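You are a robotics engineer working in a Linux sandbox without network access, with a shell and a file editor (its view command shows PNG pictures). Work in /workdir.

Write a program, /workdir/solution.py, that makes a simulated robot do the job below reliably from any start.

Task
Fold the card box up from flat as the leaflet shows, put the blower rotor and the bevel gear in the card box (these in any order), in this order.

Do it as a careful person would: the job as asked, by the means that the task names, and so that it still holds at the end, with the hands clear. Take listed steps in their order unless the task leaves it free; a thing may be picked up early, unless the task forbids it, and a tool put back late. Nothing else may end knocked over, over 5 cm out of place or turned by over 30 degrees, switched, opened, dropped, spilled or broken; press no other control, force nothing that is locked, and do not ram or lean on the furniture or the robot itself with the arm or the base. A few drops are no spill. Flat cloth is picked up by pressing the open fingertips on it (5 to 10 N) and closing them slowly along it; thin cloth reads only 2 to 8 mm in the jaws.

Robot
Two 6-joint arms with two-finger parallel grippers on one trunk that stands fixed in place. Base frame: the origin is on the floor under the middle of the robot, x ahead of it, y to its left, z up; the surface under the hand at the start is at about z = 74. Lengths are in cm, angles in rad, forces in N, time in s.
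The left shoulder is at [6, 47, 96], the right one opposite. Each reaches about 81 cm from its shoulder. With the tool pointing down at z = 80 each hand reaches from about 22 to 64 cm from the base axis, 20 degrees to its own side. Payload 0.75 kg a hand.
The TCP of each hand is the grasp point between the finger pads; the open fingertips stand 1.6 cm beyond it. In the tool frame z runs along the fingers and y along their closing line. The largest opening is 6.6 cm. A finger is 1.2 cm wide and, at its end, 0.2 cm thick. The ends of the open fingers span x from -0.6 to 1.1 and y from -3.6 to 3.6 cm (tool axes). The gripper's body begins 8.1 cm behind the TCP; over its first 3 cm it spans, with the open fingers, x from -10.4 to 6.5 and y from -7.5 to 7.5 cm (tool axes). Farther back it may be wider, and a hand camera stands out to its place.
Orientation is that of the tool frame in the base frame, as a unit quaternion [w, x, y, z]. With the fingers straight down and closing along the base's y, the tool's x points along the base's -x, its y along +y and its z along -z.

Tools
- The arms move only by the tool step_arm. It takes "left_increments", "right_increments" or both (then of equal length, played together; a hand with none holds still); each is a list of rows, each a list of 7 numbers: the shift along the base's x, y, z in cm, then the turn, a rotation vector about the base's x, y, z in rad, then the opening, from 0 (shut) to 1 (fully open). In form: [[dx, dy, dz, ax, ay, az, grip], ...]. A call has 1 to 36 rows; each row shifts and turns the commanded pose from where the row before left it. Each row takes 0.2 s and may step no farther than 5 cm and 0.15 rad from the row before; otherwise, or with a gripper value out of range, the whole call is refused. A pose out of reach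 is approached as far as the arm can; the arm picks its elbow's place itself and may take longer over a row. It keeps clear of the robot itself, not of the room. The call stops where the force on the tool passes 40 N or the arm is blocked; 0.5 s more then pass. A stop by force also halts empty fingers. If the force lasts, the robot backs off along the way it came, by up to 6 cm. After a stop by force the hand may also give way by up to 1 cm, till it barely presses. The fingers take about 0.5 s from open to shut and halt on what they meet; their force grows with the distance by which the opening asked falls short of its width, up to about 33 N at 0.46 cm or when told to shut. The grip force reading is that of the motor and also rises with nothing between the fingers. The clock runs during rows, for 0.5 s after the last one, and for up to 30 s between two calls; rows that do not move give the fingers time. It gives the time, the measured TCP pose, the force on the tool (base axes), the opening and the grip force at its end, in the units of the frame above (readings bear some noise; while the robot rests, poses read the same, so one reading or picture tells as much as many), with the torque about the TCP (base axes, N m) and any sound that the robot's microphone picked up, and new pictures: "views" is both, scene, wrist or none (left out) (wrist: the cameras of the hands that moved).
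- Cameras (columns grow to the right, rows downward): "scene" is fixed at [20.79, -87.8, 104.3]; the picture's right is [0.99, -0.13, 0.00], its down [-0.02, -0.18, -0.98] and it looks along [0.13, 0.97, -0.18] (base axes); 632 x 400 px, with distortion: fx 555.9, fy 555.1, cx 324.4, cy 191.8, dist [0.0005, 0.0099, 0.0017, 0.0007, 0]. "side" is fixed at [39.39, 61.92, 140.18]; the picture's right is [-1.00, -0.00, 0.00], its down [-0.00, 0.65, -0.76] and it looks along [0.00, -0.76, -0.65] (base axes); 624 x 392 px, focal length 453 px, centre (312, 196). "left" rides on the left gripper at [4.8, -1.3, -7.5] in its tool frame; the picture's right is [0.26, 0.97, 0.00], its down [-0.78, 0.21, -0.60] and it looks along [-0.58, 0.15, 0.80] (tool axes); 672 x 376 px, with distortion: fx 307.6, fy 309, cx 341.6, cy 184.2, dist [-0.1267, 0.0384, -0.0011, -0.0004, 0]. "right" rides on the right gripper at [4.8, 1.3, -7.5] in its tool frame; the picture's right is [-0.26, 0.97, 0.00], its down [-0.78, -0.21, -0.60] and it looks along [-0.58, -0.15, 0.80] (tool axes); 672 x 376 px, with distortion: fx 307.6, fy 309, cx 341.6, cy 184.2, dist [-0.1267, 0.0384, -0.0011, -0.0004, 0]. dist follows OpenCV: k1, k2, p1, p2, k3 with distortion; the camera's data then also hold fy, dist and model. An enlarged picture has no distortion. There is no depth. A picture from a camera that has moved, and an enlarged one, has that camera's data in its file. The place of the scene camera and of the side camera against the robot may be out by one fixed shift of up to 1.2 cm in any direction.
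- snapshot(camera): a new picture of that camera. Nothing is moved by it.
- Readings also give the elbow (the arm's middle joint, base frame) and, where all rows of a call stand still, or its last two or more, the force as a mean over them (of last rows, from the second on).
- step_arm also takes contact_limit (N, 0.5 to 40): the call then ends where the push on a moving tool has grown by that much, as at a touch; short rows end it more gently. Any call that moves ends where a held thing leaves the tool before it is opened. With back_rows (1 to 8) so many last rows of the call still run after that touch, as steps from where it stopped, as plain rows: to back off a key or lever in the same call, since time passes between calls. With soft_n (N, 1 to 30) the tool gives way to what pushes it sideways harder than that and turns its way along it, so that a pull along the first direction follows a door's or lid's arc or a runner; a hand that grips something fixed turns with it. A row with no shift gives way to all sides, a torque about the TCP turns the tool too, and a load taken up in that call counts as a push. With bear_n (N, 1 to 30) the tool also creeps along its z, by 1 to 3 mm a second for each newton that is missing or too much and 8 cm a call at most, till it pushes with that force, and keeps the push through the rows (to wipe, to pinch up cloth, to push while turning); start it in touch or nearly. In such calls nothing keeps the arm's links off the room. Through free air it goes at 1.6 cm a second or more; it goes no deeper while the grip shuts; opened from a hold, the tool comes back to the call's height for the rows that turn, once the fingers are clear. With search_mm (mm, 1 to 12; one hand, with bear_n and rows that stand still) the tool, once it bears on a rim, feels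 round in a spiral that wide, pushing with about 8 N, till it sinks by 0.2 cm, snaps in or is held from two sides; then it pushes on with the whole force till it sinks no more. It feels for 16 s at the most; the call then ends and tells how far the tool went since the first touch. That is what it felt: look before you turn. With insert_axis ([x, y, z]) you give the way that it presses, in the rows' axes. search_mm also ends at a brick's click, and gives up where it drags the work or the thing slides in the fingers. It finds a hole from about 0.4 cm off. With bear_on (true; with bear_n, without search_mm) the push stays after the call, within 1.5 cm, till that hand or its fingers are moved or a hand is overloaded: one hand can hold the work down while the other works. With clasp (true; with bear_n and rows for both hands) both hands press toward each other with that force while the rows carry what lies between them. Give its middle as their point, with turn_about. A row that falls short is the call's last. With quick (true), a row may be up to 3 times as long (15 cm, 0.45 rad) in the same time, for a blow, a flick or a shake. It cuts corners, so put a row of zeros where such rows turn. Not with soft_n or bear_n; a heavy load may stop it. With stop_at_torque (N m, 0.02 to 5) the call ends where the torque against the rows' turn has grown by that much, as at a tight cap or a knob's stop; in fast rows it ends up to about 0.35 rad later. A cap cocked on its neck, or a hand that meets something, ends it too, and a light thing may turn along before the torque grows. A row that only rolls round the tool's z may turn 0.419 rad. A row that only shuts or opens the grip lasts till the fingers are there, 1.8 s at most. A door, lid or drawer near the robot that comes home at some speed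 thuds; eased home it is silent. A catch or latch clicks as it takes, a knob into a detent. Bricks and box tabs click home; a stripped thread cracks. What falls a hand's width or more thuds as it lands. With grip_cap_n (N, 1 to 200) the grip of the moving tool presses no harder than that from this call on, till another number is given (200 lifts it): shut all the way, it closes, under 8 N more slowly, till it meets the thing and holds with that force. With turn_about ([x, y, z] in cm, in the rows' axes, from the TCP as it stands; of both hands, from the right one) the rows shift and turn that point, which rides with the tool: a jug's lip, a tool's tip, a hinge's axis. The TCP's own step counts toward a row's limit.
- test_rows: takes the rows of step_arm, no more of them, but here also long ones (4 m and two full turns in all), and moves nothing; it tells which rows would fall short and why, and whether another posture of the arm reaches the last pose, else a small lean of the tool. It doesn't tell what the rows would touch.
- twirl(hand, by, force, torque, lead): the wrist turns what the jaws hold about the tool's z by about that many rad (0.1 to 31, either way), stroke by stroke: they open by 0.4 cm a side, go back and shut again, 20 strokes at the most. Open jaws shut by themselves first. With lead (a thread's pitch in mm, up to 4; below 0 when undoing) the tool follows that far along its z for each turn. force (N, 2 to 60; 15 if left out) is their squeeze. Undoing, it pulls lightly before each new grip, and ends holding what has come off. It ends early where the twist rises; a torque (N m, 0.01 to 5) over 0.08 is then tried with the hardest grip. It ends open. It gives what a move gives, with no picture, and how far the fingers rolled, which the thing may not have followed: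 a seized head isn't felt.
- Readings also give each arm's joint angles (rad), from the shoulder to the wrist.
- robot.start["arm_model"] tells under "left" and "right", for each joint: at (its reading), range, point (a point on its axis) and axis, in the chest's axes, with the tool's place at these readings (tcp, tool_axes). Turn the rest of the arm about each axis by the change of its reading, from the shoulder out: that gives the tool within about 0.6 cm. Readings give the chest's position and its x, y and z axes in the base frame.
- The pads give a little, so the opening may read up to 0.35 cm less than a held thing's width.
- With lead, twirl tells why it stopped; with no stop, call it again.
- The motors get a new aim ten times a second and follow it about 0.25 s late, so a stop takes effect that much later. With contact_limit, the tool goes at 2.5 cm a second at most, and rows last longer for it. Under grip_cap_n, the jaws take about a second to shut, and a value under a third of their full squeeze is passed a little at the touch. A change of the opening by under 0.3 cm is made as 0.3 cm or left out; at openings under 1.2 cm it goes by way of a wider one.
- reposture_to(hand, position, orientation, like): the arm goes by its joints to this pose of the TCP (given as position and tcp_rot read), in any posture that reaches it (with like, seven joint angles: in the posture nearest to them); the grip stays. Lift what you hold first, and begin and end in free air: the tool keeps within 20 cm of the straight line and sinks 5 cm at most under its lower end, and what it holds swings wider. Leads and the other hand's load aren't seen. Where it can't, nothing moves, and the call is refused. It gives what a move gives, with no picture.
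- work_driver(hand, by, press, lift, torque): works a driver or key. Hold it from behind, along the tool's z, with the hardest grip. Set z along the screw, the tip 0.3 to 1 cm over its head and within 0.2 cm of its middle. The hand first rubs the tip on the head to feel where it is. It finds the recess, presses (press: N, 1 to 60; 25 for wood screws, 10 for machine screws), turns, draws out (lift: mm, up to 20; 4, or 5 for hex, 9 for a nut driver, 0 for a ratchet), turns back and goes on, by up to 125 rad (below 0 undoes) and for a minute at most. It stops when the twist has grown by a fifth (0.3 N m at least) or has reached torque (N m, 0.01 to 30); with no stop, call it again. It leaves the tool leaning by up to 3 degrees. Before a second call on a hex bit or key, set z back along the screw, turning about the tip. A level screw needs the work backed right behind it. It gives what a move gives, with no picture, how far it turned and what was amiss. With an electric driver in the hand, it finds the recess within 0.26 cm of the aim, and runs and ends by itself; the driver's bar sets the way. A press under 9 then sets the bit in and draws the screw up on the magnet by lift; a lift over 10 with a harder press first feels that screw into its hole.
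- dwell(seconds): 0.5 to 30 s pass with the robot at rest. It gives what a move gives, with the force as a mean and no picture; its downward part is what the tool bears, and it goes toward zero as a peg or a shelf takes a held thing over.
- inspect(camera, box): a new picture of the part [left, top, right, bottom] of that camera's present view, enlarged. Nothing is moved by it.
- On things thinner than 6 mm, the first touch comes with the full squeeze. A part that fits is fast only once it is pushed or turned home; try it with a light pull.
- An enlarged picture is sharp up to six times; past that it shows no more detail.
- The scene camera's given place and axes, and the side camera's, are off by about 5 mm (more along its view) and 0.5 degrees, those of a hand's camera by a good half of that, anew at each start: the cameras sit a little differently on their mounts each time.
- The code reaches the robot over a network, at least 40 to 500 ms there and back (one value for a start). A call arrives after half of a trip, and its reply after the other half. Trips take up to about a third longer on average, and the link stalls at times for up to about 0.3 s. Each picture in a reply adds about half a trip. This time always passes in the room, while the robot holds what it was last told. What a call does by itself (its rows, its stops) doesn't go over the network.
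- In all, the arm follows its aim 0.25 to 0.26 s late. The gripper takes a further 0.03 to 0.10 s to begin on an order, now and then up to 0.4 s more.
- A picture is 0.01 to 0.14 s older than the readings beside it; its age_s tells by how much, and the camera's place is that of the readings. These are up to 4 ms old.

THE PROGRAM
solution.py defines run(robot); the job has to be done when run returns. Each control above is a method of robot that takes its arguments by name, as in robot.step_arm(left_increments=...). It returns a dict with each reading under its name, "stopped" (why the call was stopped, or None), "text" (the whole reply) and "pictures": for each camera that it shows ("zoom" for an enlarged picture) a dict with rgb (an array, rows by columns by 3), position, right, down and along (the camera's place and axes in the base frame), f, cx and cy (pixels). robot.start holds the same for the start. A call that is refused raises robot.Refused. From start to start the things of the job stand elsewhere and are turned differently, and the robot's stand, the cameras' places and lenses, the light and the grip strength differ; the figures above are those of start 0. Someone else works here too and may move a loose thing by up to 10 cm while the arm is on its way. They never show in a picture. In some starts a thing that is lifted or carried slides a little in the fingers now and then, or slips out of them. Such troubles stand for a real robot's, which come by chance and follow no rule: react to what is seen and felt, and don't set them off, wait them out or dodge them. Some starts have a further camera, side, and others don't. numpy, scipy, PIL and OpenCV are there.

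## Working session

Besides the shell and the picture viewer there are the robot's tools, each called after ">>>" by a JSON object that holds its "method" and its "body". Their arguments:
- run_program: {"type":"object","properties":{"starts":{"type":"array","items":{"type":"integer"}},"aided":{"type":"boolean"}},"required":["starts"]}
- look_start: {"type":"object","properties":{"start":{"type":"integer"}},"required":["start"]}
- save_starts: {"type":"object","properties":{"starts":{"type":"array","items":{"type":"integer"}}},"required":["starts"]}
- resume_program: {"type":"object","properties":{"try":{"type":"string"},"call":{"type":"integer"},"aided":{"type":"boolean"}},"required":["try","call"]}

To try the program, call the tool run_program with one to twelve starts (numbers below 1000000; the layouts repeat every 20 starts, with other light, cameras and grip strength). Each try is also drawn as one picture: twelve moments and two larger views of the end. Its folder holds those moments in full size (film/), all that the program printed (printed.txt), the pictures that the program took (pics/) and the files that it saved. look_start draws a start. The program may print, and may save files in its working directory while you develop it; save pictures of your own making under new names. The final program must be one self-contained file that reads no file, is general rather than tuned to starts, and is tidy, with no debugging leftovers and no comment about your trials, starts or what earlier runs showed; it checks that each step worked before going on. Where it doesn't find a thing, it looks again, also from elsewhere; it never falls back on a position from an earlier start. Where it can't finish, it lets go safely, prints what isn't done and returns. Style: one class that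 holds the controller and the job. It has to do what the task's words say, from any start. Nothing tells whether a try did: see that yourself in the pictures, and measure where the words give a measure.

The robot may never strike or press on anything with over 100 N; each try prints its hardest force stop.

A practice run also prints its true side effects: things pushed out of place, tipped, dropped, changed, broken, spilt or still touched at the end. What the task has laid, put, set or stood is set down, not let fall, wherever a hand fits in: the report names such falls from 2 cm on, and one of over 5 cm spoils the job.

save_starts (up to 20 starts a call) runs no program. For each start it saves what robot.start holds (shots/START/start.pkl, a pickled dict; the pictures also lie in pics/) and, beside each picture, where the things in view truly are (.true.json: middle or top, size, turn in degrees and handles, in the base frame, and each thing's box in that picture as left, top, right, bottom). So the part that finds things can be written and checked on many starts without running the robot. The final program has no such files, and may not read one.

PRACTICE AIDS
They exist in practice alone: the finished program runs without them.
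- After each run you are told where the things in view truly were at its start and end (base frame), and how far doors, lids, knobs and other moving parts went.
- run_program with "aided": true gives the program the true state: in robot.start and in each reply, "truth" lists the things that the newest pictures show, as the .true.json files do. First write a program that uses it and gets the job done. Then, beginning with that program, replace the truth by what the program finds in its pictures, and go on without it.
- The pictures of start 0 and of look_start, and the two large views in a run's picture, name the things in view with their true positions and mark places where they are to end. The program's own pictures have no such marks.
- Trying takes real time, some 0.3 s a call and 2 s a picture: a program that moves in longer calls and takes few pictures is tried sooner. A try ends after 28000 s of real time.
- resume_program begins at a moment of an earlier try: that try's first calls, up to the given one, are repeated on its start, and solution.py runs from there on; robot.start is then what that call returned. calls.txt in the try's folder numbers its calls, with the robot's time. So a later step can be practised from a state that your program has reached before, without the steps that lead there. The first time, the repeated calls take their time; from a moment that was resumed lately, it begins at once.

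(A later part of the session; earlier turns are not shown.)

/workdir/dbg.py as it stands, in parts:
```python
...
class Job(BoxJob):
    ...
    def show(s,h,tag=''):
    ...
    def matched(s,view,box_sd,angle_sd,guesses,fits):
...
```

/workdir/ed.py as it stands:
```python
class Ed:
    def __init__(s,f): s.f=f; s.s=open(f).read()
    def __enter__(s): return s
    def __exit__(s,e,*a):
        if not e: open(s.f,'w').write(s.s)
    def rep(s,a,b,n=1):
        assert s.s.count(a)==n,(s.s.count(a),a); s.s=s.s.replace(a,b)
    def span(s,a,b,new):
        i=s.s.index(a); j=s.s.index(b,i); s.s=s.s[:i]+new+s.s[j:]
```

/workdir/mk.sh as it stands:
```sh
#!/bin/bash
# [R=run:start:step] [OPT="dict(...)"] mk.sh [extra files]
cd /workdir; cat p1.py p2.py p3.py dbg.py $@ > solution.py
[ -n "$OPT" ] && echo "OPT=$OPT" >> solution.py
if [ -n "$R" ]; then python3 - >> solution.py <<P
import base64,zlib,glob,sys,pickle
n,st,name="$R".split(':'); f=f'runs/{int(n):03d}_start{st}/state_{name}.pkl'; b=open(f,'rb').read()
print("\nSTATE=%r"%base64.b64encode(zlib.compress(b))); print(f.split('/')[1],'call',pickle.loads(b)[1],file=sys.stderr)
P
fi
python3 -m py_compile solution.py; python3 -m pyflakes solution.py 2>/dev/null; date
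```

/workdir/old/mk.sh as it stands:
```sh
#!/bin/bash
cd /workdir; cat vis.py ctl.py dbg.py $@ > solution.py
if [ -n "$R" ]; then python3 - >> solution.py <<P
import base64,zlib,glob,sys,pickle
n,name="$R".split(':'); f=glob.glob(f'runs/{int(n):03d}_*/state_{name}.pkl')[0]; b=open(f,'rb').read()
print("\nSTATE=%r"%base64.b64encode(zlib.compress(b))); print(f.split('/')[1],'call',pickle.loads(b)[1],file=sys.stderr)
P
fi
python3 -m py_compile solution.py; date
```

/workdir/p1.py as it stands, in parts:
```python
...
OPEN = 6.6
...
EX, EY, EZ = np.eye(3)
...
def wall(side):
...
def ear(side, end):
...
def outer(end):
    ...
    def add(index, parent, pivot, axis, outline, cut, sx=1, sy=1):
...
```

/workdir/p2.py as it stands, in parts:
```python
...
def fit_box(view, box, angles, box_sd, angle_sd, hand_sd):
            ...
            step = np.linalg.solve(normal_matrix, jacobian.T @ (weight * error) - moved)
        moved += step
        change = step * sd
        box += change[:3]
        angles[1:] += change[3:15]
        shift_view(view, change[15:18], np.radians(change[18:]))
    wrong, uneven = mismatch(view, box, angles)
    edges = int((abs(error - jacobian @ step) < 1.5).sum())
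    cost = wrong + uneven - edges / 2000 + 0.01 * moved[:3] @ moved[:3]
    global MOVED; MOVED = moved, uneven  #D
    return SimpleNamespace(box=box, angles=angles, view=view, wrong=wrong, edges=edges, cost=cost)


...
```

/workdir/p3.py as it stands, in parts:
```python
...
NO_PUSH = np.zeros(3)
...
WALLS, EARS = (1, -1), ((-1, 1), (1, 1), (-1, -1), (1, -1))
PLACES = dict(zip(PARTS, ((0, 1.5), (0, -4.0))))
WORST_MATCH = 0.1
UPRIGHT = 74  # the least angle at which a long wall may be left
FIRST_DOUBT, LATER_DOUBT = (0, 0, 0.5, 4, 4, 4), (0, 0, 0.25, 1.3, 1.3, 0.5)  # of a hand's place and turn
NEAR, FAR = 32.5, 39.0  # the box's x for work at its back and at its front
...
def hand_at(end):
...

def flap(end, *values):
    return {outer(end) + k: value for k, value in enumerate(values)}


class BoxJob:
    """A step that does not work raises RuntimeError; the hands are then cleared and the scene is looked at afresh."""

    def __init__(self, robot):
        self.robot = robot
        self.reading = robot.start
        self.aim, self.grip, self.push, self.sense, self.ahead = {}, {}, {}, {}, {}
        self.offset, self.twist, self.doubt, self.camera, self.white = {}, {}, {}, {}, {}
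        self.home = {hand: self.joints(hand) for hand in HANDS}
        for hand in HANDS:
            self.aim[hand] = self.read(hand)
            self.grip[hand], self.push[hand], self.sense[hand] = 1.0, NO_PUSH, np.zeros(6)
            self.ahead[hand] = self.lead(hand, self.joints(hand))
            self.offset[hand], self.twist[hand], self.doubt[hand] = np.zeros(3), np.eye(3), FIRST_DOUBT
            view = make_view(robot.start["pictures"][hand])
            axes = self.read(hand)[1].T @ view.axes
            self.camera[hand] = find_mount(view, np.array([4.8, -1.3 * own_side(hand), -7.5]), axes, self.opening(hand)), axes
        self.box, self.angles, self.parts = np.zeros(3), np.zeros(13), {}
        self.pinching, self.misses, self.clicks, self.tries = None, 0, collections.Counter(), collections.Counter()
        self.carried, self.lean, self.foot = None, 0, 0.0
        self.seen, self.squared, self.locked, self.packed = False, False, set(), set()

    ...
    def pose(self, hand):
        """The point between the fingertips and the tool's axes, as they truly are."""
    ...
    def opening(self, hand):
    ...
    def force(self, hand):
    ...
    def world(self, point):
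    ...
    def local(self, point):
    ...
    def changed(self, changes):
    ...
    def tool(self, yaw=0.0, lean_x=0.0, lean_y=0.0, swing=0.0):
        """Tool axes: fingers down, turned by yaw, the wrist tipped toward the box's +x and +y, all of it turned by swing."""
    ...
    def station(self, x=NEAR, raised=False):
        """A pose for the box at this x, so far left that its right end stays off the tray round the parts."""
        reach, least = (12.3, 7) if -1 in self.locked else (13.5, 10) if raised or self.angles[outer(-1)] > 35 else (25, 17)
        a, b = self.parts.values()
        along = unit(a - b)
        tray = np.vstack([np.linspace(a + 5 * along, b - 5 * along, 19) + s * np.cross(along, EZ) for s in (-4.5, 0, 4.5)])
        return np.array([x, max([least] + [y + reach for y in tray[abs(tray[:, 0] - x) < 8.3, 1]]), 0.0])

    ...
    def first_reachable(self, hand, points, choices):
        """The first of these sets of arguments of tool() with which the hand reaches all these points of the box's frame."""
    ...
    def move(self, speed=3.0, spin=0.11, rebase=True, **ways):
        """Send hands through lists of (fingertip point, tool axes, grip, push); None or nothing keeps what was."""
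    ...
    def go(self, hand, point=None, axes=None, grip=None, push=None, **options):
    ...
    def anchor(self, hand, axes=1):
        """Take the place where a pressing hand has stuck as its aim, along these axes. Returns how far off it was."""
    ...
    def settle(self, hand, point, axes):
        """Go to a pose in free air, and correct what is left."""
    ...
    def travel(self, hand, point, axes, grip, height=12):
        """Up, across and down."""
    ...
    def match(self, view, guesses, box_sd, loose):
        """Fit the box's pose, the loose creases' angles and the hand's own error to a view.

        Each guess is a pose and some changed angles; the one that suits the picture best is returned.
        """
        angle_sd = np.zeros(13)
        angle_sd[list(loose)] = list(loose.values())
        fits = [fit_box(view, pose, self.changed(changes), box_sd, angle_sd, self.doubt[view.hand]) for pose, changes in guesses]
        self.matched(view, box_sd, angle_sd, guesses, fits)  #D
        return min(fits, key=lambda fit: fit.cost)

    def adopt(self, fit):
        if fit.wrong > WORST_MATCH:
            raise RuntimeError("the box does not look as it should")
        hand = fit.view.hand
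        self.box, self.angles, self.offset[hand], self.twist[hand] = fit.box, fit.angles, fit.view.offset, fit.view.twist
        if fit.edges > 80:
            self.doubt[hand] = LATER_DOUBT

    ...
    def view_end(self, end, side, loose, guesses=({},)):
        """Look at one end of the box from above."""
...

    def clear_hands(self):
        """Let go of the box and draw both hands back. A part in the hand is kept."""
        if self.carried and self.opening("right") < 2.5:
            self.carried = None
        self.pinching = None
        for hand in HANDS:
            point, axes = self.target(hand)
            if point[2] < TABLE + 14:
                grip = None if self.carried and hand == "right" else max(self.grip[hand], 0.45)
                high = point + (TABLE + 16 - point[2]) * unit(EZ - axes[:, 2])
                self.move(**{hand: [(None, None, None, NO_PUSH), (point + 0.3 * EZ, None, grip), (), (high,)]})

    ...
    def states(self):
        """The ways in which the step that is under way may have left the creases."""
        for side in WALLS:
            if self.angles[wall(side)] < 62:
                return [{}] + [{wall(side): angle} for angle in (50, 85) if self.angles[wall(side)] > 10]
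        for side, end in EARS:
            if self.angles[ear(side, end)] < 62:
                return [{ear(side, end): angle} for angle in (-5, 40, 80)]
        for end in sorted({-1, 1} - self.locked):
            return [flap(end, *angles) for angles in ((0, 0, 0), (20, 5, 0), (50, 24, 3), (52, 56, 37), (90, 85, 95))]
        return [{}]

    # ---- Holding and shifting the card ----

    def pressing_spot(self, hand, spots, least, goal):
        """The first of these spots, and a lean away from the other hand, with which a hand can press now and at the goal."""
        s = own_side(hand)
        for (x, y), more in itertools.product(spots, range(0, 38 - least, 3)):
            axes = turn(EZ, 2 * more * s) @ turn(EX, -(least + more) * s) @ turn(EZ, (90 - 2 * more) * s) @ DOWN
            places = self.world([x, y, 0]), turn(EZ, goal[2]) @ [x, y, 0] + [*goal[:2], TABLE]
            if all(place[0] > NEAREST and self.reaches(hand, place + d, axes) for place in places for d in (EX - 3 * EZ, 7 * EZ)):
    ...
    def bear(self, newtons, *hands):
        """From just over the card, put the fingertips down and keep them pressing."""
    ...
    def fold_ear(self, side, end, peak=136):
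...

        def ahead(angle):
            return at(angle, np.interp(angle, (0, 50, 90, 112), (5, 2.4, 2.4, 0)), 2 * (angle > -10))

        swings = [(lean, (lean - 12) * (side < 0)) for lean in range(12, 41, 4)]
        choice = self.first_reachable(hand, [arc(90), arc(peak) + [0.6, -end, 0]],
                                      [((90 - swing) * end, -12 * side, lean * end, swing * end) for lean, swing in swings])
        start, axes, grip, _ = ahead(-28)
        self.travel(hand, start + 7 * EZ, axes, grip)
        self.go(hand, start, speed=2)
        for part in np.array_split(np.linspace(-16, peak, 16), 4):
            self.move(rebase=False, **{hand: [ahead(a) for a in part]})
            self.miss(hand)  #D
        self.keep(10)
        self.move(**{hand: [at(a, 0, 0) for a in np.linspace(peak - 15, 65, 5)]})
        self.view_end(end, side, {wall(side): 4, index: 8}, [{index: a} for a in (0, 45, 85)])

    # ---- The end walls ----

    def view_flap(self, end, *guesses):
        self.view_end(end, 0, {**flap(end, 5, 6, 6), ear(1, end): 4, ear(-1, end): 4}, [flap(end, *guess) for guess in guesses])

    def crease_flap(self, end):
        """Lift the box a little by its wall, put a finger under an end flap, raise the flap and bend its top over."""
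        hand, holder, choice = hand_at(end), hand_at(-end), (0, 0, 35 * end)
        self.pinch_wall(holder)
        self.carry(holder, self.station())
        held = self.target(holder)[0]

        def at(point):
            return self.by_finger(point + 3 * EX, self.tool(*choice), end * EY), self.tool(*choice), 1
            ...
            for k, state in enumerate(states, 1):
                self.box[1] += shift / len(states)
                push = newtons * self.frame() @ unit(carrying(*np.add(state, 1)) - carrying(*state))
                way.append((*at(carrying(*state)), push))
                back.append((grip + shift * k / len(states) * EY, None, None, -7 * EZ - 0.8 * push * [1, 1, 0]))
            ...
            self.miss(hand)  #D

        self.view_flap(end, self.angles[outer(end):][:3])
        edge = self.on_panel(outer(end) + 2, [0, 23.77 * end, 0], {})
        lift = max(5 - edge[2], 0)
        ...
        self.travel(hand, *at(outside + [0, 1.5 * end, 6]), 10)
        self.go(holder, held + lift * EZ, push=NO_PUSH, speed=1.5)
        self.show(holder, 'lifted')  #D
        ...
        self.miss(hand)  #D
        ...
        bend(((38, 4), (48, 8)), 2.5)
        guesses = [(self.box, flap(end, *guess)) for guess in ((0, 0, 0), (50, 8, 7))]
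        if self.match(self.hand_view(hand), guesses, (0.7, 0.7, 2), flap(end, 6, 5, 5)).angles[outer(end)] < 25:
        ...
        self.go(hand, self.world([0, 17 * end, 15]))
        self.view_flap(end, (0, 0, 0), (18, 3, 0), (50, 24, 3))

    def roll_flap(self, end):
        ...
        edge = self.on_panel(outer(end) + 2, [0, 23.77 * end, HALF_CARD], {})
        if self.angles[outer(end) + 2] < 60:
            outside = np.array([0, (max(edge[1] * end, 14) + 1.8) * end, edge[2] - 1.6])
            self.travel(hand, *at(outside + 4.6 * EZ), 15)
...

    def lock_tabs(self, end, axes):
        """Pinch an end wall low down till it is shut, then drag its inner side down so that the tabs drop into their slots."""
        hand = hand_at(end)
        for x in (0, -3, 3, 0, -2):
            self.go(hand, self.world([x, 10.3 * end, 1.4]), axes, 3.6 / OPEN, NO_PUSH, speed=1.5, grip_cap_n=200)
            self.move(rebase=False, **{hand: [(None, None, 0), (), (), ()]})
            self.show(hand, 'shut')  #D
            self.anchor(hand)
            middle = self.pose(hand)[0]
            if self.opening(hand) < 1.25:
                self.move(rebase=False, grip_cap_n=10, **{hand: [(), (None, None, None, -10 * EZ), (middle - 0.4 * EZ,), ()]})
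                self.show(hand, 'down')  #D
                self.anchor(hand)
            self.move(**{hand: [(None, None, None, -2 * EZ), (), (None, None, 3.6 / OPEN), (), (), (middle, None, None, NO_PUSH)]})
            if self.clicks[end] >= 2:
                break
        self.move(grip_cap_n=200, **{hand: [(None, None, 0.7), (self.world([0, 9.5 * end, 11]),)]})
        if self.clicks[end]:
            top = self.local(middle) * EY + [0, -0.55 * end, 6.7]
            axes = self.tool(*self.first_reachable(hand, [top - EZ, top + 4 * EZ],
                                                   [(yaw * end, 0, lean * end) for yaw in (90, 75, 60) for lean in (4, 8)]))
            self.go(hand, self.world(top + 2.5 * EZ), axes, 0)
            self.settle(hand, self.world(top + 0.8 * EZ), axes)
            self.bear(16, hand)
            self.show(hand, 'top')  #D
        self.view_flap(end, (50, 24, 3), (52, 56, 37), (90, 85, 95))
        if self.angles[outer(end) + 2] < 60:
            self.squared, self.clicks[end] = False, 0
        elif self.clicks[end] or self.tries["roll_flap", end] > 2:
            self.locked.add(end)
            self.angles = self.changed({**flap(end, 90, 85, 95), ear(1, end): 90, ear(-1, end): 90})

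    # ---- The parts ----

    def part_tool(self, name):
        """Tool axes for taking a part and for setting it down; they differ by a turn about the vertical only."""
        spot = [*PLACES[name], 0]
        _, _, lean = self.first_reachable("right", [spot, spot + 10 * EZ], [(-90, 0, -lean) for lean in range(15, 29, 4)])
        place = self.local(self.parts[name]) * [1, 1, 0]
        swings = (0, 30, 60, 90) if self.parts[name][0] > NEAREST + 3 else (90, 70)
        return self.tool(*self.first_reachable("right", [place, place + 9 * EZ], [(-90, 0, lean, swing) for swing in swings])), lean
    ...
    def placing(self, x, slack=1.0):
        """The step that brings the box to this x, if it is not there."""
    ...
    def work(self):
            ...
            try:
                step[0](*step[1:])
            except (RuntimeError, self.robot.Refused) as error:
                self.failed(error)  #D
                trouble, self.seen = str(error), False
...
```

View /workdir/v/a.png

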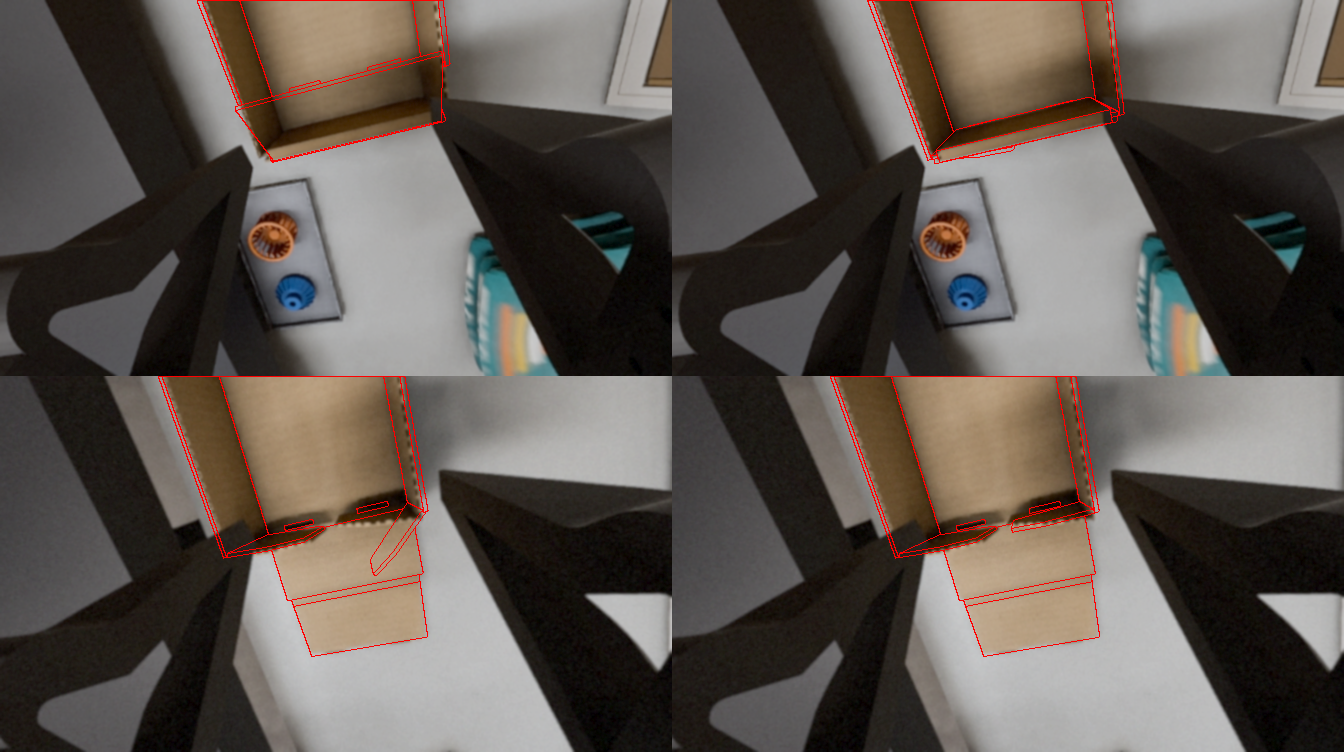

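```bash
cd /workdir; python3 - <<'P'
from ed import Ed
with Ed('p2.py') as e:
    e.rep("cost = wrong + uneven - edges / 2000","cost = wrong + uneven / 2 - edges / 2000")
with Ed('p3.py') as e:
    e.rep("""def flap(end, *values):
    return {outer(end) + k: value for k, value in enumerate(values)}
""","""def flap(end, *values):
    return {outer(end) + k: value for k, value in enumerate(values)}


def flap_view(end, *guesses):
    \"\"\"The arguments of view_end() for an end flap that is in one of these states.\"\"\"
    return end, 0, {**flap(end, 5, 6, 6), ear(1, end): 4, ear(-1, end): 4}, [flap(end, *guess) for guess in guesses]
""")
    e.rep("""WORST_MATCH = 0.1
""","""FLAT, CREASED, HALF_ROLLED, ROLLED = (0, 0, 0), (50, 24, 3), (52, 56, 37), (90, 85, 95)  # an end flap's three creases
WORST_MATCH = 0.1
""")
    e.rep("""        self.carried, self.lean, self.foot = None, 0, 0.0
""","""        self.fold, self.refusals, self.carried, self.lean, self.foot = None, 0, None, 0, 0.0
""")
    e.rep("""        reach, least = (12.3, 7) if -1 in self.locked else (13.5, 10) if raised or self.angles[outer(-1)] > 35 else (25, 17)
""","""        raised = raised or (self.angles[outer(-1)] > 35 and not self.fold)
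        reach, least = (12.3, 7) if -1 in self.locked else (13.5, 10) if raised else (25, 17)
""")
    e.rep("""Each guess is a pose and some changed angles; the one that suits the picture best is returned.""",
          """Each guess is a pose and some changed angles; the one that suits the picture best is returned, the first in a near tie.""")
    e.rep("""        self.matched(view, box_sd, angle_sd, guesses, fits)  #D
""","""        fits[0].cost -= 0.01
        self.matched(view, box_sd, angle_sd, guesses, fits)  #D
""")
    e.rep("""        if fit.wrong > WORST_MATCH:
            raise""","""        if fit.wrong > WORST_MATCH + 0.05 * np.clip(self.refusals - 1, 0, 3):
            self.refusals += 1
            raise""")
    e.rep("""    def clear_hands(self):""","""    def judge(self):
        \"\"\"Look how the fold that was last worked on has turned out.\"\"\"
        self.view_end(*self.fold)
        self.fold = None

    def clear_hands(self):""")
    e.span("""        for side, end in EARS:
            if self.angles[ear(side, end)] < 62:
                return [{ear""","""    # ---- Holding and shifting""","""        return self.fold[-1] if self.fold else [{}]

""")
    e.rep("""        self.travel(hand, start + 7 * EZ, axes, grip)
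""","""        self.fold = end, side, {wall(side): 4, index: 8}, [{index: a} for a in (85, 45, 0)]
        self.travel(hand, start + 7 * EZ, axes, grip)
""")
    e.rep("""        self.view_end(end, side, {wall(side): 4, index: 8}, [{index: a} for a in (0, 45, 85)])
""","""        self.judge()
""")
    e.span("""    def view_flap(self""","""    def crease_flap""","")
    e.rep("""        self.view_flap(end, self.angles[outer(end):][:3])
""","""        self.view_end(*flap_view(end, self.angles[outer(end):][:3]))
""",2)
    e.rep("""        self.go(holder, held + lift * EZ,""","""        self.fold = flap_view(end, CREASED, (18, 3, 0), FLAT)
        self.go(holder, held + lift * EZ,""")
    e.rep("for guess in ((0, 0, 0), (50, 8, 7))]","for guess in ((50, 8, 7), FLAT)]")
    e.rep("""        self.view_flap(end, (0, 0, 0), (18, 3, 0), (50, 24, 3))
""","""        self.judge()
""")
    e.rep("""        if self.angles[outer(end) + 2] < 60:
            outside =""","""        self.fold = flap_view(end, ROLLED, HALF_ROLLED, CREASED)
        if self.angles[outer(end) + 2] < 60:
            self.clicks[end] = 0
            outside =""")
    e.span("""    def lock_tabs(self""","""    # ---- The parts""",'''    def lock_tabs(self, end, axes):
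        """Pinch an end wall low down till it is shut, drag its inner side down, and press on its top: the tabs click into their slots."""
        hand, drags = hand_at(end), 0
        for x in (0, -3, 3, 0, -2, 2):
            self.go(hand, self.world([x, 10.3 * end, 1.4]), axes, 3.6 / OPEN, NO_PUSH, speed=1.5, grip_cap_n=200)
            self.move(rebase=False, **{hand: [(None, None, 0), (), (), ()]})
            self.show(hand, 'shut')  #D
            self.anchor(hand)
            middle = self.pose(hand)[0]
            if self.opening(hand) < 1.25:
                self.move(rebase=False, grip_cap_n=10, **{hand: [(), (None, None, None, -10 * EZ), (middle - 0.4 * EZ,), ()]})
                self.show(hand, 'down')  #D
                self.anchor(hand)
                drags += 1
            self.move(**{hand: [(None, None, None, -2 * EZ), (), (None, None, 3.6 / OPEN), (), (), (middle, None, None, NO_PUSH)]})
            if self.clicks[end] >= 2 or drags == 2:
                break
        self.move(grip_cap_n=200, **{hand: [(None, None, 0.7), (self.world([0, 9.5 * end, 11]),)]})
        if drags or self.clicks[end]:
            top = self.local(middle) * EY + [0, -0.55 * end, 6.7]
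            axes = self.tool(*self.first_reachable(hand, [top - EZ, top + 4 * EZ],
                                                   [(yaw * end, 0, lean * end) for yaw in (90, 75, 60) for lean in (4, 8)]))
            self.go(hand, self.world(top + 2.5 * EZ), axes, 0)
            self.settle(hand, self.world(top + 0.8 * EZ), axes)
            self.bear(16, hand)
            self.show(hand, 'top')  #D
            while self.clicks[end] < 2 and self.force(hand)[2] < 28 and self.push[hand][2] > -30:
                self.go(hand, push=self.push[hand] - 4 * EZ, rebase=False)
                self.anchor(hand, EZ)
                self.show(hand, 'top')  #D
        if self.clicks[end] >= 2:
            self.fold = flap_view(end, ROLLED)
        self.judge()
        if self.angles[outer(end) + 2] < 60:
            self.squared = False
        elif self.clicks[end] or self.tries["roll_flap", end] > 3:
            self.locked.add(end)
            self.angles = self.changed({**flap(end, *ROLLED), ear(1, end): 90, ear(-1, end): 90})

''')
    e.rep("""        for side in WALLS:
            angle = self.angles[wall(side)]
""","""        if self.fold:
            return self.placing(NEAR, 2) or (self.judge,)
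        for side in WALLS:
            angle = self.angles[wall(side)]
""")
    e.rep("""                step[0](*step[1:])
""","""                step[0](*step[1:])
                self.refusals *= name[0] in ("survey", "straighten", "slide_blank")
""")
P
grep -n "view_flap\|contextlib" p?.py; R=79:1:18 OPT="dict(fold=None,refusals=0,until='crease_flap 1')" ./mk.sh
```

```text
p1.py:8:import contextlib
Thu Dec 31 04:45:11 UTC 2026079_start1 call 261
```

```bash
cd /workdir; sed -i '/^import contextlib$/d' p1.py; OPT="dict(maxfail=6,maxrep=4,tmax=1300)" ./mk.sh
```

```text
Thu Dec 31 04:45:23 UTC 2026
```

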